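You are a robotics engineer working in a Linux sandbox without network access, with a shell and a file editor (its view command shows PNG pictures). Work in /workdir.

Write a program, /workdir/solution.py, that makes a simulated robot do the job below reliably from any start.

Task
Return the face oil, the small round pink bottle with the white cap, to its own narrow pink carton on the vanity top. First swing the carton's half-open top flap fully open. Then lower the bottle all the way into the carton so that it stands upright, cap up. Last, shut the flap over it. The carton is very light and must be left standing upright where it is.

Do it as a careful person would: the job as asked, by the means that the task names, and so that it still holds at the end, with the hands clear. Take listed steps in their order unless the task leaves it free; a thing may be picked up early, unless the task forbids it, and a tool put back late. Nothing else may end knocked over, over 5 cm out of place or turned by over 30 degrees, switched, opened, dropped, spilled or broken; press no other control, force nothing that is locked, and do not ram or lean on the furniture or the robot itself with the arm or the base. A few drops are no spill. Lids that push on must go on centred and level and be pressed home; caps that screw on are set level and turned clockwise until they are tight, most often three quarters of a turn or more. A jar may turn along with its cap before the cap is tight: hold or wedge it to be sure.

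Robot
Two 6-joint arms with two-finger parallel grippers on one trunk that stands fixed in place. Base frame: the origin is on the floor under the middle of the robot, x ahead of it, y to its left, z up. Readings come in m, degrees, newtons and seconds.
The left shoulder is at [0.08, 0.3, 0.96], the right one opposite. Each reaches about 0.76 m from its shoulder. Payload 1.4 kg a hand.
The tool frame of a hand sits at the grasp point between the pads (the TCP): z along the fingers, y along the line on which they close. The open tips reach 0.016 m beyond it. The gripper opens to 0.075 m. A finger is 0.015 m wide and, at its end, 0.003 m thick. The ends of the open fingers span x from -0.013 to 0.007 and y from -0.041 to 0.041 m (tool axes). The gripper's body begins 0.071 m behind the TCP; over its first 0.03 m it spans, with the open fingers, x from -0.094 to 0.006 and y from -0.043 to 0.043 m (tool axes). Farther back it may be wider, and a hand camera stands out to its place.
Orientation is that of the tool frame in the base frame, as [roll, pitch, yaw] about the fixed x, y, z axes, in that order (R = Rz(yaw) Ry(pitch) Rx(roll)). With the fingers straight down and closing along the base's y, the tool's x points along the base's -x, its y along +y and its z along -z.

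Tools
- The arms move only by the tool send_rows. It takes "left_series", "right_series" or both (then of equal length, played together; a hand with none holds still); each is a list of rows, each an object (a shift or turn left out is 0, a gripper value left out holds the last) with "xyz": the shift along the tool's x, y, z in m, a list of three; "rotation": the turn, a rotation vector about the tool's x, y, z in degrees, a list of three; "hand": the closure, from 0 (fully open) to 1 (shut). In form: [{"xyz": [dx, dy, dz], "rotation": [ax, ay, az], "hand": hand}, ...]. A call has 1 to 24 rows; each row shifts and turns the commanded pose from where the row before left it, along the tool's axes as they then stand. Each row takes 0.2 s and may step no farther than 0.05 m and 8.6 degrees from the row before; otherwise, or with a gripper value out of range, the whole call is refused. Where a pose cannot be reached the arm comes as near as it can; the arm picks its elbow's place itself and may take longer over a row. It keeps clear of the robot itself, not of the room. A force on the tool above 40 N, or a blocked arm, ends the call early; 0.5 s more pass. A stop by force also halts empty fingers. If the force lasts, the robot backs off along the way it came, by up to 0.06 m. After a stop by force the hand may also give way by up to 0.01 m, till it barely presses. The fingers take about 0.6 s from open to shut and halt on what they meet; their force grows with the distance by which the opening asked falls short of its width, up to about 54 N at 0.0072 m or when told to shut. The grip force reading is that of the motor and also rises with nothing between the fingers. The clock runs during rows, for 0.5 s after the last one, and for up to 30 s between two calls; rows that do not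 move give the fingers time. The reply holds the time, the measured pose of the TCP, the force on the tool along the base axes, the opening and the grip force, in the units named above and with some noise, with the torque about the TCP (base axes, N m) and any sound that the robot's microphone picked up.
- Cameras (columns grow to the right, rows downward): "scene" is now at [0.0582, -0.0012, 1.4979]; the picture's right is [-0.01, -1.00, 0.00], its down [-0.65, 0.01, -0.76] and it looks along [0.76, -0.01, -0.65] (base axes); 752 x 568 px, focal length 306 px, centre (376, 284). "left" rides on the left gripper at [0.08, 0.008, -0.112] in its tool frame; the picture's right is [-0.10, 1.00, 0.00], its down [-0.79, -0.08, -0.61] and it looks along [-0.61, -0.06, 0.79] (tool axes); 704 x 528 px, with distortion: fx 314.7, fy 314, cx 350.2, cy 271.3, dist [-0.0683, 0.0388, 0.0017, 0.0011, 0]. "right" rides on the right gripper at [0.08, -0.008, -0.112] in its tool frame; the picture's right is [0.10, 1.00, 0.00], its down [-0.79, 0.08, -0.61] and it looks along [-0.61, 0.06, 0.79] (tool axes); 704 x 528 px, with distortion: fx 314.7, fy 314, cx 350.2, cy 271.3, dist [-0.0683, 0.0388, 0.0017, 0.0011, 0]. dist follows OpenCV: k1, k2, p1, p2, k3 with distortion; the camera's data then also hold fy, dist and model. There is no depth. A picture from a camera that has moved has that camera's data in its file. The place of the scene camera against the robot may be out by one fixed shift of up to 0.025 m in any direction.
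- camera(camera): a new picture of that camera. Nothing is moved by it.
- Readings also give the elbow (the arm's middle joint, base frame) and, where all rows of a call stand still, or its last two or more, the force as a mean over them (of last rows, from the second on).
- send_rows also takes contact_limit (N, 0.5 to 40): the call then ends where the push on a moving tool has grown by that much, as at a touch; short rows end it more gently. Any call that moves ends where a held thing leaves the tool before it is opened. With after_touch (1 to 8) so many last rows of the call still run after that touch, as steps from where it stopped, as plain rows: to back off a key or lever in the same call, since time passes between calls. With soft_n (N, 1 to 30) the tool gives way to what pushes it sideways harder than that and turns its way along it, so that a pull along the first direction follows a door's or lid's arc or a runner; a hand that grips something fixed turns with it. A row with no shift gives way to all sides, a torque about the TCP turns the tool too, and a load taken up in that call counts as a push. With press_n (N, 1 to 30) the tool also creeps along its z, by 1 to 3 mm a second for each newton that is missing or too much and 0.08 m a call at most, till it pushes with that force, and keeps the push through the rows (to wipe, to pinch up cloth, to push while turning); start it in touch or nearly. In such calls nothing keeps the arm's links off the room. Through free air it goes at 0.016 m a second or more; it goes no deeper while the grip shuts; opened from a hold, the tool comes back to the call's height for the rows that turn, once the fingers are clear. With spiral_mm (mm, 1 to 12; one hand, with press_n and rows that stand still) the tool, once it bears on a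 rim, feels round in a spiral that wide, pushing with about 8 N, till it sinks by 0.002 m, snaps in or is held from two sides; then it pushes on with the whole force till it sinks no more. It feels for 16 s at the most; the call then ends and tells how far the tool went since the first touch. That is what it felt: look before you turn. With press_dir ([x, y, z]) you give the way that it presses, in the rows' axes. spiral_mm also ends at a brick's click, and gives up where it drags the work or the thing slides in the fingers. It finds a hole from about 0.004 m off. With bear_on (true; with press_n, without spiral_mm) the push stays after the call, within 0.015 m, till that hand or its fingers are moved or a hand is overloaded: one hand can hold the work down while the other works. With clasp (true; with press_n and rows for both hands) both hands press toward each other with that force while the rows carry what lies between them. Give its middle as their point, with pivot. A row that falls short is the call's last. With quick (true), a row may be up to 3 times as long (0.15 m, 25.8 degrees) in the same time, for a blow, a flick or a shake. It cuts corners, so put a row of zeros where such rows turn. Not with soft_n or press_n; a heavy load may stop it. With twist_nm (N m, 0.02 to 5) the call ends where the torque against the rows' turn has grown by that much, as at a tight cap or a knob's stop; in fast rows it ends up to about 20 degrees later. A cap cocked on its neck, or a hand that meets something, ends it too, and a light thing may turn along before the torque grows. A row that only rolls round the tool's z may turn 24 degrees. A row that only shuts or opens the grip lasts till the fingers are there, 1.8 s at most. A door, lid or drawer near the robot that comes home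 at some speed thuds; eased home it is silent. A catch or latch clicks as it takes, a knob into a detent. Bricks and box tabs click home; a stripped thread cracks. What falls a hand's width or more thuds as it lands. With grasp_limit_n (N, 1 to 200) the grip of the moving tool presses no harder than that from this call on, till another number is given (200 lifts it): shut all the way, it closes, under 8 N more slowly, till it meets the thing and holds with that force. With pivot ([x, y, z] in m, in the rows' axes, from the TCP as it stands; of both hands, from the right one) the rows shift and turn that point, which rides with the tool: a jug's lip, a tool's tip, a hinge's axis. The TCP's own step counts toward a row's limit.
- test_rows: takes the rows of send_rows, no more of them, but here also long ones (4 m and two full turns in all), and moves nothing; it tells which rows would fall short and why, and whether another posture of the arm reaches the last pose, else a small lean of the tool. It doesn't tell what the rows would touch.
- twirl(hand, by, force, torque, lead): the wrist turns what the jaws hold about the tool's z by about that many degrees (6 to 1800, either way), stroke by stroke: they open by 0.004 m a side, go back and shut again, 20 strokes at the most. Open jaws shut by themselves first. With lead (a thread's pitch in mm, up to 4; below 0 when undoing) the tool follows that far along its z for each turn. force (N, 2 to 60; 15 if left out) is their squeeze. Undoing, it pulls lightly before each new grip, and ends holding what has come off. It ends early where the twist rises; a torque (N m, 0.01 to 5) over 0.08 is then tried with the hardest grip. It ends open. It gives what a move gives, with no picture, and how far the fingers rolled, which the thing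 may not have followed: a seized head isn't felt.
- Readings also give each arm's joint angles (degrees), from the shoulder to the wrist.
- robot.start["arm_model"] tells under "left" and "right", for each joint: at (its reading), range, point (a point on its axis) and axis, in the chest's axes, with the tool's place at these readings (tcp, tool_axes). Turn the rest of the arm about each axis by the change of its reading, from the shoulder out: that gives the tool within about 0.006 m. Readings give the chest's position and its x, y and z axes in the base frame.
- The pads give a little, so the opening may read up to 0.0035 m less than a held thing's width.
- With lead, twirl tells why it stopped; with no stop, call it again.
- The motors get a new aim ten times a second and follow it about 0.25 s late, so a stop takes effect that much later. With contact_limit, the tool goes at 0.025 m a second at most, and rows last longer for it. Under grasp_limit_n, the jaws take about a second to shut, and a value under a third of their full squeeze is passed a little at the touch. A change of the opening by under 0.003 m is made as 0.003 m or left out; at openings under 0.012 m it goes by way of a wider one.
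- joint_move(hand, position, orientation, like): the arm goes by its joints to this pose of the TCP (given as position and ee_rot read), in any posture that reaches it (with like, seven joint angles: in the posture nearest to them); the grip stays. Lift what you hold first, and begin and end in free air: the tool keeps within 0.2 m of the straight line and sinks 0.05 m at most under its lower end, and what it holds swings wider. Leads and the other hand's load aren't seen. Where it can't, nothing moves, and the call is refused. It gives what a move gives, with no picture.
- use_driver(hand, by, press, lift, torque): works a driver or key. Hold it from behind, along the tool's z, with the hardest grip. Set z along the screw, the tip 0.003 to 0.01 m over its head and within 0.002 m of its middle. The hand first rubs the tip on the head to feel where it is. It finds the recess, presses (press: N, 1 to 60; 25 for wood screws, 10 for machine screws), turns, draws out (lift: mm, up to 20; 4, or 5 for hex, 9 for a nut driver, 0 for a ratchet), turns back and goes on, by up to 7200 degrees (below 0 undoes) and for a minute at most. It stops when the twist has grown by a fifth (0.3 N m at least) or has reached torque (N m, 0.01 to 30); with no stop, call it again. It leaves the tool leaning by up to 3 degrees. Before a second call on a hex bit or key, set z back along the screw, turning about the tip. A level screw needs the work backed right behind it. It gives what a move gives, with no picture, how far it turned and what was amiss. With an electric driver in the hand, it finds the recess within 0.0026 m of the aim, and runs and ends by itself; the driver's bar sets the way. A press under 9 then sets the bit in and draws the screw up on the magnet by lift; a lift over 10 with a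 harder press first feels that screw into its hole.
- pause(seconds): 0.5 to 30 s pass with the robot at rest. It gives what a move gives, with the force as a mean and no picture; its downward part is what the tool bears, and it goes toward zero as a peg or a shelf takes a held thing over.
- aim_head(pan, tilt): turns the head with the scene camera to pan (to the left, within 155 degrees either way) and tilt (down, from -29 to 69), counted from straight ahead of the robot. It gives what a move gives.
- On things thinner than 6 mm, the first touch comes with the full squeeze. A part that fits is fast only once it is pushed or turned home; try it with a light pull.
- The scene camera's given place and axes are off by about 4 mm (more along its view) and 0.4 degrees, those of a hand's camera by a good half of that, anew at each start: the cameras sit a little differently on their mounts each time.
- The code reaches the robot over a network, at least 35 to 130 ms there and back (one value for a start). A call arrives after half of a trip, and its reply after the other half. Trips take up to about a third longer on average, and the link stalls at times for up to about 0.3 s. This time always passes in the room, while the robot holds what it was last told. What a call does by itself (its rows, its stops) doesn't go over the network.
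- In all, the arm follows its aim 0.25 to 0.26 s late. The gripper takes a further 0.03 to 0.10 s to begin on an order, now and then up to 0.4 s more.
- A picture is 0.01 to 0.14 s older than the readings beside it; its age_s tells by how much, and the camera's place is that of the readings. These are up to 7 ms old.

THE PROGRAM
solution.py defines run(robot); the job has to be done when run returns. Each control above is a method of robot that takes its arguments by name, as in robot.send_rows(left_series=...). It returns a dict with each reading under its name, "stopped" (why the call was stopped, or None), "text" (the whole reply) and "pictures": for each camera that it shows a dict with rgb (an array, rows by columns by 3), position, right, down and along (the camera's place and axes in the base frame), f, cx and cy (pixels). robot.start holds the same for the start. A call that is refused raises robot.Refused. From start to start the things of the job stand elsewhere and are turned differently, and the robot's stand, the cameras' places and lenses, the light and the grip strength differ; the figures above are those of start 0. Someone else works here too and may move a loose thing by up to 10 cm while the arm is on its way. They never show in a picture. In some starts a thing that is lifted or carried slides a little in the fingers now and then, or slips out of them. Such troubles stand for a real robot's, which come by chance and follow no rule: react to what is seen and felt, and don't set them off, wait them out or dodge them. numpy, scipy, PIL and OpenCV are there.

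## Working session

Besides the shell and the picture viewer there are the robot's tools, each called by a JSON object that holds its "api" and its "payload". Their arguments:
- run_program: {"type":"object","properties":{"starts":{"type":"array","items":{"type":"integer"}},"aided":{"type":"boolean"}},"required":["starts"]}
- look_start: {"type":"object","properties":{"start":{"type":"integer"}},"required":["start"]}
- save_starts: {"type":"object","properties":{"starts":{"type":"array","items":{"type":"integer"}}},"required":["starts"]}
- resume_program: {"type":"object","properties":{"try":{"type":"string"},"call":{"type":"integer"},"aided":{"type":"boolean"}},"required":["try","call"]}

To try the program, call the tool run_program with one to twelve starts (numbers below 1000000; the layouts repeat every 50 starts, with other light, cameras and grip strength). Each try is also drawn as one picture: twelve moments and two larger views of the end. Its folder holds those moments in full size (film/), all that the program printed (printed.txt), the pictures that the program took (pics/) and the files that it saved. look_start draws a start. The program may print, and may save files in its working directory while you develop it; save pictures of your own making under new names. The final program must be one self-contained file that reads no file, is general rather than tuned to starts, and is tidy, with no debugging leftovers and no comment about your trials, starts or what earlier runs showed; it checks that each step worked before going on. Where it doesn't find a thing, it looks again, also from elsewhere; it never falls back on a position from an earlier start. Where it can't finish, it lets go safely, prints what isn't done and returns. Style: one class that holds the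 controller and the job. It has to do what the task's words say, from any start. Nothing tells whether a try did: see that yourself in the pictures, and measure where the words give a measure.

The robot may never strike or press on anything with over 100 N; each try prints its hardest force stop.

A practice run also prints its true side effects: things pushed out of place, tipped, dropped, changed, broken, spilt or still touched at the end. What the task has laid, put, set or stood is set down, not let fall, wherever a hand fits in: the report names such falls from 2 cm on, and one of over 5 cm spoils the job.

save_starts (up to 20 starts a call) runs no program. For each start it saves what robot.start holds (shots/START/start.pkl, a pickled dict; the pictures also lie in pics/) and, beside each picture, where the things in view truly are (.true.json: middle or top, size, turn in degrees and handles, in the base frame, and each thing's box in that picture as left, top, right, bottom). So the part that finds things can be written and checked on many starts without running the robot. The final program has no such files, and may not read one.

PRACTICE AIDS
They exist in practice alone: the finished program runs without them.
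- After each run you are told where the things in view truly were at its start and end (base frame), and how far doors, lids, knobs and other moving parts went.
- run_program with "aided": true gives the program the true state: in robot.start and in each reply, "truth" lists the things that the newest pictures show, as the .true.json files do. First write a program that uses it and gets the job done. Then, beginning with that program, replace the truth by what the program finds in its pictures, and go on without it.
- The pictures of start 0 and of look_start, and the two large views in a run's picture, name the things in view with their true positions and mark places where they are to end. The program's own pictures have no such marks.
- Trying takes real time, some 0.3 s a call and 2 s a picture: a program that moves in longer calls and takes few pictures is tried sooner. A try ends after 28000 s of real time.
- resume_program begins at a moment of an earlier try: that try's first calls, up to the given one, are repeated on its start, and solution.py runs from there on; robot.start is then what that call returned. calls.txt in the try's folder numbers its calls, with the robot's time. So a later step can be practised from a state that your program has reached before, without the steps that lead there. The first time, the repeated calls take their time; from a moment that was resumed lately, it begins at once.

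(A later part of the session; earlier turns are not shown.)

View /workdir/m.png

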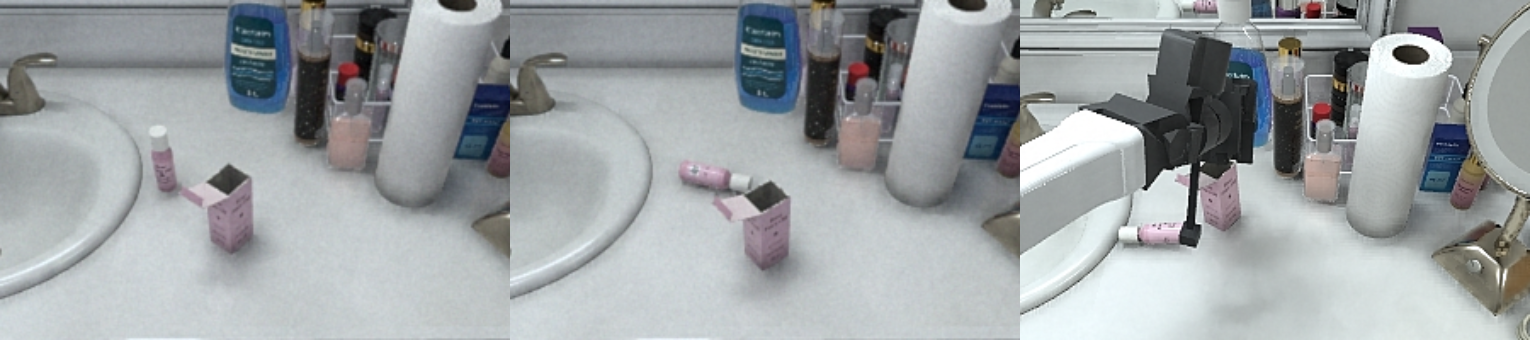

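```bash
cd /workdir/dev; ls; wc -l p*.py d_log.py; cat build.sh; cat p1_geo.py p2_vis.py
```

```text
ba.pkl
ba.py
base.py
build.sh
crop.py
d_log.py
e1.py
e2.py
e3.py
e4.py
e5.py
e6.py
e7.py
e8.py
e9.py
ed.py
fing.py
fit1.pkl
fit1.py
fo.py
ik.py
kin.py
lib.py
mk.py
mock.out
mock.py
off.py
ov.py
ov2.py
p1_geo.py
p2_vis.py
p3_solid.py
p4_core.py
p5_plan.py
p6_job.py
rect.py
route28.pkl
route30.pkl
route43.pkl
t1.py
t10.out
t10.py
t11.py
t12.py
t13.py
t14.py
t15.py
t16.py
t2.py
t3.py
t4.py
t5.py
t6.py
t7.out
t7.py
t8.py
t9.py
t_fing.py
t_scene.py
v.py
vis.py
viz.py
x.py
x1.py
x2.py
x3.py
x4.py
z.py
  167 p1_geo.py
  299 p2_vis.py
  134 p3_solid.py
  334 p4_core.py
  281 p5_plan.py
  335 p6_job.py
   92 d_log.py
 1642 total
#!/bin/bash
cd /workdir/dev
if [ "$1" = final ]; then cat p1_geo.py p2_vis.py p3_solid.py p4_core.py p5_plan.py p6_job.py > ../solution.py
else cat p1_geo.py p2_vis.py p3_solid.py p4_core.py p5_plan.py p6_job.py d_log.py $1 > ../solution.py; fi
python3 -m py_compile ../solution.py && wc -l ../solution.py
"""Put the face oil back into its carton: open the flap, lower the bottle in, shut the flap."""
from functools import lru_cache
from itertools import product
from types import SimpleNamespace

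import cv2
import numpy as np
from scipy.sparse.csgraph import dijkstra
from scipy.spatial import ConvexHull
from scipy.spatial.transform import Rotation

UP = np.array([0.0, 0.0, 1.0])
DEG = np.pi / 180
SIDE = {"left": 1, "right": -1}
OTHER = {"left": "right", "right": "left"}

# The things (m). Carton frame: middle of its foot, z up, x toward the flap's hinge.
TOP = 0.88
HALF_LONG, HALF_WIDE, FLOOR, RIM = 0.022, 0.019, 0.002, 0.1115
FLAP_LONG, TAB_AT, TAB_LONG, TAB_HALF = 0.044, 0.0425, 0.0118, 0.0163
FLAP_STOP = 160 * DEG
BODY_R, CAP_R, SHOULDER, CAP_FOOT, BOTTLE_H = 0.0148, 0.0119, 0.072, 0.078, 0.1048
ROLL_TOP = 1.163

# The arm (m, rad): upper arm, forearm, wrist link, TCP seen from the wrist, joint limits.
UPPER, FORE, WRIST = 0.264, 0.2522, 0.0738
TCP = np.array([0.0435, 0.0, 0.1666])
LOW = np.array([-100, -80, 20, -68, -80, -110]) * DEG
HIGH = np.array([100, 110, 155, 96, 80, 110]) * DEG
OPEN, NARROW = 0.075, 0.05
# A finger from tip to root, in tool axes: z, x of its back, x of its belly, thickness.
FINGER = np.array([[0.0162, -0.0026, 0.0056, 0.0025], [0.0054, -0.0119, 0.0056, 0.0045],
                   [-0.0086, -0.0224, 0.0056, 0.0073], [-0.0236, -0.0334, 0.0056, 0.0133],
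                   [-0.0486, -0.0624, 0.0056, 0.0235], [-0.0590, -0.0940, 0.0066, 0.0260]])
TIP, TIP_CORNER = np.array([0.0015, 0, 0.0162]), np.array([0.0056, 0, 0.0162])
# Where a hand's camera sits, and a line of sight that passes under the fingers.
LENS, SIGHT = np.array([0.0795, 0.0078, -0.1123]), np.array([-0.309, 0, 0.951])
# Where the fingertips' lowest corners go to take the bottle by its cap.
CAP_GRIP = np.array([0.003, 0, BOTTLE_H - 0.012])


# ---------------------------------------------------------------- frames and kinematics

def unit(v):
    return np.asarray(v, float) / np.linalg.norm(v)


def heading(angle):
    return np.array([np.cos(angle), np.sin(angle), 0.0])


def wrap(angle):
    return (angle + np.pi) % (2 * np.pi) - np.pi


def turn(vector):
    return cv2.Rodrigues(np.array(vector, float))[0]


def turn_vector(R):
    return Rotation.from_matrix(R).as_rotvec()


def frame(R=None, p=(0, 0, 0)):
    T = np.eye(4)
    T[:3, 3] = p
    if R is not None:
        T[:3, :3] = R
    return T


def twist(v):
    return frame(turn(v[3:]), v[:3])


def inverse(T):
    return frame(T[:3, :3].T, -T[:3, :3].T @ T[:3, 3])


def carry(T, points):
    return np.asarray(points) @ T[:3, :3].T + T[:3, 3]


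def shifted(T, by):
    return frame(T[:3, :3], T[:3, 3] + by)


def between(A, B, share):
    return frame(A[:3, :3] @ turn(share * turn_vector(A[:3, :3].T @ B[:3, :3])),
                 A[:3, 3] + share * (B[:3, 3] - A[:3, 3]))


def span(A, B):
    """The way from one pose to another as a length, with the turn counted in."""
    step = inverse(A) @ B
    return max(np.linalg.norm(step[:3, 3]), 0.25 * np.linalg.norm(turn_vector(step[:3, :3])), 1e-6)


def eased(length, pace):
    """Shares of a way in strides of at most pace, with shorter ones toward its end."""
    left, stride = [0.0], min(pace, 0.001)
    while left[-1] + stride < length:
        left.append(left[-1] + stride)
        stride = min(pace, 2 * stride)
    return 1 - np.array(left[::-1]) / length


def pointing(azimuth, pitch, roll=0.0):
    """Tool axes with the fingers heading along azimuth, raised by pitch from straight down."""
    return turn(azimuth * UP) @ turn([0, np.pi - pitch, 0]) @ turn(roll * UP)


def flap_frame(angle):
    return frame(turn([0, angle, 0]), [HALF_LONG, 0, RIM])


def arm_chain(hand, q):
    """Shoulder, elbow and wrist points and the tool's pose for six joint angles."""
    out = heading(q[0])
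    points = [np.array([0.06, 0.3 * SIDE[hand], 0.96]) + 0.02 * out]
    for length, lean in zip((UPPER, FORE, WRIST), np.cumsum(q[1:4])):
        points.append(points[-1] + length * (np.sin(lean) * out + np.cos(lean) * UP))
    R = turn(q[0] * UP) @ turn([0, sum(q[1:4]), 0]) @ turn([q[4], 0, 0]) @ turn(q[5] * UP)
    return np.array(points), frame(R, points[-1] + R @ TCP)


def tool_pose(hand, q):
    return arm_chain(hand, q)[1]


def joint_angles(hand, T):
    """Joint angles for a tool pose; out of reach, the elbow's angle comes out as zero."""
    R = T[:3, :3]
    wrist = T[:3, 3] - R @ TCP - [0.06, 0.3 * SIDE[hand], 0.96]
    pan = np.arctan2(wrist[1], wrist[0])
    lean = np.arctan2(R[:, 2] @ heading(pan), R[2, 2])
    lean += 2 * np.pi * (lean < -np.pi / 2)
    out, up = np.hypot(*wrist[:2]) - 0.02 - WRIST * np.sin(lean), wrist[2] - WRIST * np.cos(lean)
    bend = np.arccos(np.clip((out ** 2 + up ** 2 - UPPER ** 2 - FORE ** 2) / (2 * UPPER * FORE), -1, 1))
    lift = np.arctan2(out, up) - np.arctan2(FORE * np.sin(bend), UPPER + FORE * np.cos(bend))
    M = (turn(pan * UP) @ turn([0, lean, 0])).T @ R
    return np.array([pan, lift, bend, lean - lift - bend,
                     np.arctan2(-M[1, 2], M[2, 2]), np.arctan2(-M[0, 1], M[0, 0])])


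def joint_line(hand, A, B, pace):
    """Poses on the line that is straight in the joints, about pace apart and closer toward its end."""
    a, b = joint_angles(hand, A), joint_angles(hand, B)
    length = max(span(A, B), 0.2 * np.abs(b - a).max())
    return [tool_pose(hand, a + share * (b - a)) for share in eased(length, pace)]


def flap_angles(start, end):
    return np.linspace(start, end, max(2, int(abs(end - start) / (17 * DEG)) + 1))


def holding(held, azimuth, foot):
    """The tool's pose, heading along azimuth, that has the held bottle upright with its foot there."""
    T = inverse(held)
    return frame(turn((azimuth - np.arctan2(T[1, 2], T[0, 2])) * UP), foot) @ T


def finger_corners(opening, side):
    return np.array([[x, side * (opening / 2 + y), z] for z, back, belly, thick in FINGER
                     for x in (back, belly) for y in (0, thick)])


# ---------------------------------------------------------------- pictures

BACK, PINK, DARK, CAP, LINING = range(5)
PINKNESS = np.array([0, 1, 0, 0, 0.7])
LIGHTNESS = np.array([0, 0, -1, 0, 0])
RING = np.array([[1, -1, 0], [1, 1, 0], [-1, 1, 0], [-1, -1, 0]]) * [HALF_LONG, HALF_WIDE, 0]
# Flat panels (part, corner, two sides, outer and inner look) and the bottle's drums.
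PANELS = [("carton", RING[i], RING[(i + 1) % 4] - RING[i], RIM * UP, PINK, DARK) for i in range(4)] + [
    ("flap", *np.array([[0, -HALF_WIDE, 0], [0, 2 * HALF_WIDE, 0], [-FLAP_LONG, 0, 0]]), PINK, LINING),
    ("flap", *np.array([[-TAB_AT, -TAB_HALF, 0], [0, 2 * TAB_HALF, 0], [0, 0, -TAB_LONG]]), PINK, LINING)]
DRUMS = [(BODY_R, 0, SHOULDER, PINK), (CAP_R, SHOULDER, CAP_FOOT, PINK), (CAP_R, CAP_FOOT, BOTTLE_H, CAP)]
BOUNDS = {"carton": np.vstack([RING, RING + RIM * UP]),
          "flap": np.array([[x, y, z] for x in (-FLAP_LONG, 0) for y in (-HALF_WIDE, HALF_WIDE)
                            for z in (-TAB_LONG, 0)]),
          "bottle": np.array([[x, y, z] for x in (-BODY_R, BODY_R) for y in (-BODY_R, BODY_R)
                              for z in (0, BOTTLE_H)])}


def prepare(data):
    """A picture with its lens, its pose as read, and maps of pinkness and brightness."""
    rgb = data["rgb"].astype(np.float32) + 2
    logs = np.log(cv2.GaussianBlur(rgb, (0, 0), 0.7))
    grey, tint = logs.mean(2), logs[..., ::2] - logs[..., 1:2]
    few = logs[::4, ::4].reshape(-1, 3)
    bright = few.mean(1) > np.median(few.mean(1))
    white = np.median(few[bright].mean(1))
    tints = (few[:, ::2] - few[:, 1:2])[bright & (few.max(1) <= max(np.log(252), white))]
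    cast_of_light = np.median(tints, 0)
    for _ in range(3):
        near = np.linalg.norm(tints - cast_of_light, axis=1) < 0.04
        if near.any():
            cast_of_light = tints[near].mean(0)
    along, across = (tint - cast_of_light) @ [0.89, 0.45], (tint - cast_of_light) @ [-0.45, 0.89]
    pink = np.clip((along - 0.02) / 0.12, 0, 1) * np.exp(-(across / (0.025 + 0.25 * np.abs(along))) ** 4)
    pink *= np.clip((0.8 - along) / 0.2, 0, 1) * np.clip((grey - white + 1.5) / 0.4, 0, 1)
    U, _, Vt = np.linalg.svd(np.column_stack([data["right"], data["down"], data["along"]]))
    return SimpleNamespace(
        rgb=rgb, maps=np.dstack([pink, grey - white]).astype(np.float32),
        hidden=np.zeros(grey.shape, np.float32), size=np.array(grey.shape[::-1]),
        pose=frame(U @ Vt, data["position"]), f=np.array([data["f"], data.get("fy", data["f"])]),
        centre=np.array([data["cx"], data["cy"]]) - 0.5, dist=np.array(data.get("dist", np.zeros(5))))


def project(pic, points):
    z = np.maximum(points[..., 2], 1e-3)
    x, y = np.clip(points[..., 0] / z, -2, 2), np.clip(points[..., 1] / z, -2, 2)
    k1, k2, p1, p2, k3 = pic.dist
    r = x * x + y * y
    return np.stack([x * k + 2 * p1 * x * y + p2 * (r + 2 * x * x),
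                     y * k + 2 * p2 * x * y + p1 * (r + 2 * y * y)], -1) * pic.f + pic.centre


def rays(pic, pixels):
    d = np.concatenate([(pixels - pic.centre) / pic.f, np.ones(pixels.shape[:-1] + (1,))], -1)
    for _ in range(3):
        d[..., :2] += (pixels - project(pic, d)) / pic.f
    return d


def sample(image, pixels):
    at = pixels.reshape(len(pixels), -1, 2).astype(np.float32)
    values = cv2.remap(image, at[..., 0], at[..., 1], cv2.INTER_LINEAR, borderMode=cv2.BORDER_REPLICATE)
    return values.reshape(pixels.shape[:-1] + image.shape[2:])


def hide(pic, points, margin):
    """Marks the hull of these points (camera frame) as covered in the picture."""
    points = points[points[:, 2] > 0.02]
    if len(points) > 2:
        hull = cv2.convexHull(project(pic, points).astype(np.int32))
        cv2.fillConvexPoly(pic.hidden, hull, 1)
        cv2.polylines(pic.hidden, [hull], True, 1, 2 * margin)


def trace(parts, directions):
    """Depth, number and look of the first model surface along each ray."""
    depth = np.full(len(directions), 9.0)
    face, look = np.full(len(directions), -1), np.full(len(directions), BACK)

    def hit(met, t, number, kind):
        met = met & (t > 0.01) & (t < depth)
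        depth[met], face[met], look[met] = t[met], number, np.broadcast_to(kind, met.shape)[met]

    for number, (part, corner, one, two, outer, inner) in enumerate(PANELS):
        if part in parts:
            eye, d = inverse(parts[part])[:3, 3] - corner, directions @ parts[part][:3, :3]
            normal = np.cross(one, two)
            t = -(eye @ normal) / (d @ normal + 1e-15)
            at = (eye + t[:, None] * d) @ np.column_stack([one / (one @ one), two / (two @ two)])
            hit(((at >= 0) & (at <= 1)).all(1), t, number, np.where(d @ normal < 0, outer, inner))
    if "bottle" in parts:
        eye, d = inverse(parts["bottle"])[:3, 3], directions @ parts["bottle"][:3, :3]
        a, b = (d[:, :2] ** 2).sum(1) + 1e-12, d[:, :2] @ eye[:2]
        for radius, foot, head, kind in DRUMS:
            square = b * b - a * (eye[:2] @ eye[:2] - radius ** 2)
            root = np.sqrt(np.maximum(square, 0))
            ends = (np.array([[foot], [head]]) - eye[2]) / (d[:, 2] + 1e-12)
            enter, leave = np.maximum((-b - root) / a, ends.min(0)), np.minimum((root - b) / a, ends.max(0))
            hit((square > 0) & (enter < leave), enter, len(PANELS) + kind, kind)
    return depth, face, look


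def placed(parts, points, names):
    result = np.zeros_like(points)
    for name, T in parts.items():
        result[names == name] = carry(T, points[names == name])
    return result


def model_lines(parts):
    """The straight pieces (part, from, to) of the model's edges and outlines."""
    lines = []
    for part, corner, one, two, _, _ in PANELS:
        if part in parts:
            lines += [(part, corner, corner + two), (part, corner + two, corner + two + one),
                      (part, corner, corner + one) if part == "carton" else (part, corner + one, corner + one + two)]
    if "bottle" in parts:
        eye = inverse(parts["bottle"])[:3, 3]
        facing, far = np.arctan2(eye[1], eye[0]), np.hypot(*eye[:2]) + 1e-9
        for radius, foot, head in ((BODY_R, 0.004, SHOULDER - 0.005), (CAP_R, CAP_FOOT + 0.001, BOTTLE_H - 0.002)):
            for side in (-1, 1):
                edge = radius * heading(facing + side * np.arccos(min(radius / far, 1)))
                lines.append(("bottle", edge + foot * UP, edge + head * UP))
        for radius, z in ((BODY_R - 0.001, 0.0009), (CAP_R, CAP_FOOT), (CAP_R - 0.0005, BOTTLE_H)):
            for angle in facing + np.array([-48, -24, 0, 24, 48, 132, 156, 180, 204, 228]) * DEG:
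                middle, half = radius * heading(angle) + z * UP, 0.21 * radius * heading(angle + np.pi / 2)
                lines.append(("bottle", middle - half, middle + half))
    return lines


def edge_samples(pic, parts, lines, spacing):
    """Points along the lines, each with its pixel and the line's normal there."""
    points, ways, names = [np.zeros((0, 3))], [np.zeros((0, 3))], []
    for part, a, b in lines:
        ends = project(pic, carry(parts[part], [a, b]))
        count = int(min(np.linalg.norm(ends[1] - ends[0]), 600) / spacing + 0.6)
        points.append(a + np.outer((np.arange(count) + 0.5) / max(count, 1), b - a))
        ways.append(np.tile(unit(b - a), (count, 1)))
        names += [part] * count
    points, names = np.vstack(points), np.array(names, str)
    seen = placed(parts, points, names)
    pixels = project(pic, seen)
    along = project(pic, placed(parts, points + 1e-4 * np.vstack(ways), names)) - pixels
    along /= np.linalg.norm(along, axis=1, keepdims=True) + 1e-12
    return SimpleNamespace(points=points, names=names, seen=seen, pixels=pixels, normals=along[:, ::-1] * [1, -1])


def thing_edges(pic, parts, names, spacing=4):
    """Edge samples of the named parts that the picture should show, with the looks on both sides."""
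    edges = edge_samples(pic, parts, [line for line in model_lines(parts) if line[0] in names], spacing)
    beside = edges.pixels[:, None] + np.array([-2.2, -0.9, 0.9, 2.2])[:, None] * edges.normals[:, None]
    _, face, look = (a.reshape(-1, 4) for a in trace(parts, rays(pic, beside.reshape(-1, 2))))
    depth = edges.seen[:, 2]
    keep = (face[:, 0] == face[:, 1]) & (face[:, 2] == face[:, 3]) & (face[:, 1] != face[:, 2]) & (depth > 0.03)
    keep &= trace(parts, edges.seen / np.maximum(depth, 1e-3)[:, None])[0] > depth - 0.004
    keep &= ((edges.pixels > 5) & (edges.pixels < pic.size - 6)).all(1)
    if keep.any():
        keep &= sample(pic.hidden, edges.pixels[:, None])[:, 0] == 0
    edges.looks = look[:, 1:3]
    return SimpleNamespace(**{name: values[keep] for name, values in vars(edges).items()})


def finger_edges(pic, parts):
    """Edge samples of the camera's own open fingers."""
    lines = []
    for side in (-1, 1):
        inner = [np.array([back, side * OPEN / 2, z]) for z, back, _, _ in FINGER[:4]]
        outer = [np.array([belly, side * (OPEN / 2 + thick), z]) for z, _, belly, thick in FINGER[:5]]
        inner[0] = 0.6 * inner[0] + 0.4 * inner[1]
        for chain in (inner[::-side], outer[::side]):
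            lines += [("tool", a, b) for a, b in zip(chain, chain[1:])]
    edges = edge_samples(pic, parts, lines, 3)
    edges.looks = np.tile([DARK, BACK], (len(edges.points), 1))
    return edges


def match_edges(pic, edges, reach):
    """For each sample, how far along its normal the fitting picture edge lies, and how clear it is."""
    pad = 6
    steps = np.arange(-2 * reach - pad, 2 * reach + pad + 1) / 2
    aside = np.array([-1.2, 0, 1.2])[:, None] * (edges.normals[:, ::-1] * [-1, 1])[:, None, None]
    grid = edges.pixels[:, None, None] + steps[:, None, None] * edges.normals[:, None, None] + aside
    middle = np.arange(pad, len(steps) - pad)
    offsets, rows = steps[middle], np.arange(len(grid))

    def jump(image, width):
        total = np.cumsum(sample(image, grid).mean(2), 1)
        return (total[:, middle + width] - total[:, middle] - total[:, middle - 1] + total[:, middle - width - 1]) / width

    change, colour = jump(pic.maps, 5), jump(pic.rgb, 2)
    pinker, lighter = np.diff(PINKNESS[edges.looks]), np.diff(LIGHTNESS[edges.looks])
    plain = ((np.abs(pinker) < 0.5) & (lighter == 0))[:, 0]
    score = np.where(lighter != 0, lighter * change[..., 1], 1.5 * np.sign(pinker) * change[..., 0])
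    score[plain] = np.linalg.norm(colour[plain], axis=2) / 40 * (reach <= 3)
    best = np.argmax(score * np.exp(-0.35 * (offsets / reach) ** 2), 1)
    clear = np.clip(score[rows, best], 0, 1)
    slope = np.maximum(np.einsum("nkc,nc->nk", colour, jump(pic.rgb, 5)[rows, best]), 0)
    slope *= np.exp(-0.5 * ((offsets - offsets[best, None]) / 1.6) ** 2)
    peak = np.maximum(slope - 0.5 * slope.max(1, keepdims=True), 0) + 1e-9
    return peak @ offsets / peak.sum(1), np.where(clear > 0.15, clear, 0) * np.where(plain, 0.6, 1)


def pixel_shifts(pic, place, x, free, points, names):
    """Derivatives of the points' pixels by the free entries of the state."""
    base = project(pic, placed(place(x), points, names))
    slopes = np.zeros(base.shape + (len(x),))
    for i in free:
        moved = x.copy()
        moved[i] += 1e-6
        slopes[..., i] = (project(pic, placed(place(moved), points, names)) - base) / 1e-6
    return slopes


def fit_edges(pic, place, outline, free, prior, spread, x, reaches):
    """Iterated Kalman update of the state from the edges; place(x) gives the parts in the camera frame."""
    known = np.linalg.inv(spread)
    fit = SimpleNamespace(x=prior, spread=spread, support={}, count={}, surprise=0.0)
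    for reach in reaches:
        edges = outline(place(x))
        if len(edges.points) < 6:
            return fit
        offsets, clear = match_edges(pic, edges, reach)
        J = np.einsum("nci,nc->ni", pixel_shifts(pic, place, x, free, edges.points, edges.names), edges.normals)
        step = np.zeros(len(x))
        for scale in np.geomspace(0.7 * reach, max(0.5, reach / 5), 5):
            weight = clear / (1 + ((J @ step - offsets) / scale) ** 2) ** 1.5 / max(1, reach / 3) ** 2
            sure = J.T @ (J * weight[:, None]) + known
            step = np.linalg.solve(sure, J.T @ (weight * offsets) + known @ (prior - x))
        x = x + step
    good = (clear > 0) * np.exp(-0.5 * ((offsets - J @ step) / 0.8) ** 2)
    for name in set(edges.names):
        fit.support[name], fit.count[name] = good[edges.names == name].mean(), np.sum(edges.names == name)
    fit.x, fit.spread, fit.surprise = x, np.linalg.inv(sure), np.sqrt((x - prior) @ known @ (x - prior))
    return fit


def slide(pic, parts, reach):
    """Slides the model's picture over the real one; gives the best shift in pixels and its score."""
    corners = project(pic, np.vstack([carry(T, BOUNDS[name]) for name, T in parts.items()]))
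    low, high = np.maximum(corners.min(0), -60), np.minimum(corners.max(0), pic.size + 60)
    if (high - low < 4).any():
        return np.zeros(2), 0.0
    step = max(1, int(max(high - low) / 55))
    band, reach = max(2, int(0.06 * max(high - low) / step)), int(reach / step) + 1
    low, high = (low // step).astype(int) - band - 1, (high // step).astype(int) + band + 2
    grid = np.stack(np.meshgrid(np.arange(low[0], high[0]), np.arange(low[1], high[1])), -1) * step + (step - 1) / 2
    look = trace(parts, rays(pic, grid.reshape(-1, 2)))[2].reshape(grid.shape[:2])
    near = cv2.dilate((look != BACK).astype(np.uint8), np.ones((2 * band + 1,) * 2, np.uint8)) > 0
    model = np.dstack([np.select([look == PINK, look == LINING, near], [1.0, 0.2, -1.0], 0),
                       np.select([look == DARK, look == PINK, look == CAP], [1.0, -0.3, -1.0], 0)])
    corner, size = (low - reach) * step, high - low + 2 * reach
    cut = np.float32([[1, 0, -corner[0]], [0, 1, -corner[1]]])
    maps, free = (cv2.warpAffine(image, cut, tuple(int(n) for n in size * step), flags=cv2.INTER_NEAREST)
                  for image in (pic.maps, 1 - pic.hidden))
    real = np.dstack([np.minimum(1.5 * maps[..., 0], 1) - 0.4, 1.3 * np.clip(-2 * maps[..., 1] - 1.4, 0, 1) - 0.3])
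    real = cv2.resize(real * free[..., None], tuple(int(n) for n in size), interpolation=cv2.INTER_AREA)
    scores = cv2.matchTemplate(real, model.astype(np.float32), cv2.TM_CCORR) / max(np.sum(look != BACK), 1)
    best = np.unravel_index(np.argmax(scores), scores.shape)
    return (np.array(best[::-1]) - reach) * step, scores[best]


def flap_guesses(pic, parts):
    """The flap's angles at which the model's colours fit the picture best."""
    angles = np.arange(0, 161, 4) * DEG
    flaps = [parts["carton"] @ flap_frame(angle) for angle in angles]
    corners = project(pic, np.vstack([carry(T, BOUNDS["flap"]) for T in flaps]))
    low, high = np.clip(corners.min(0), 0, pic.size - 1), np.clip(corners.max(0), 0, pic.size - 1)
    grid = np.stack(np.meshgrid(*np.linspace(low, high, 90).T), -1)
    maps, free = sample(pic.maps, grid).reshape(-1, 2), sample(pic.hidden, grid).ravel() == 0
    pink, dark = np.minimum(1.5 * maps[:, 0], 1), np.clip(-2 * maps[:, 1] - 1.4, 0, 1)
    fitting = np.array([0.5 - pink, pink - 0.5, 0.5 - pink + dark - 0.3, 0.5 - pink, pink - 0.2]) * free
    directions = rays(pic, grid.reshape(-1, 2))
    scores = np.array([fitting[trace(dict(parts, flap=T), directions)[2], np.arange(len(pink))].sum() for T in flaps])
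    peaks = [i for i in np.argsort(-scores) if scores[i] == scores[max(i - 2, 0):i + 3].max()]
    return angles[peaks[:3]]


def pink_spots(pic):
    """Middles (pixels) of the pink patches, the plainest first."""
    blurred = cv2.GaussianBlur(pic.maps[..., 0] * (1 - pic.hidden), (0, 0), 4)
    rows, columns = np.nonzero((blurred == cv2.dilate(blurred, np.ones((15, 15), np.uint8))) & (blurred > 0.25))
    return np.column_stack([columns, rows])[np.argsort(-blurred[rows, columns])].astype(float)


def find_roll(pic, lens):
    """Pixel of the paper roll's top, a dark hole in a white ring, with the score of the match."""
    step = 0.004
    level = np.stack(np.meshgrid(np.arange(0.4, 0.92, step), np.arange(-0.6, 0.1, step), [ROLL_TOP], indexing="ij"), -1)
    pixels = project(pic, carry(inverse(lens), level[:, :, 0]))
    light = np.exp(np.minimum(sample(pic.maps[..., 1].copy(), pixels), 0))
    far = np.hypot(*np.mgrid[-12:13, -12:13]) * step
    hole, ring = far < 0.015, (far > 0.028) & (far < 0.042)
    darkest = cv2.erode(light, ring.astype(np.uint8))
    score = darkest - cv2.filter2D(light, -1, hole / hole.sum())
    best = np.unravel_index(np.argmax(cv2.GaussianBlur(score, (0, 0), 1)), score.shape)
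    return pixels[best], score[best]
```

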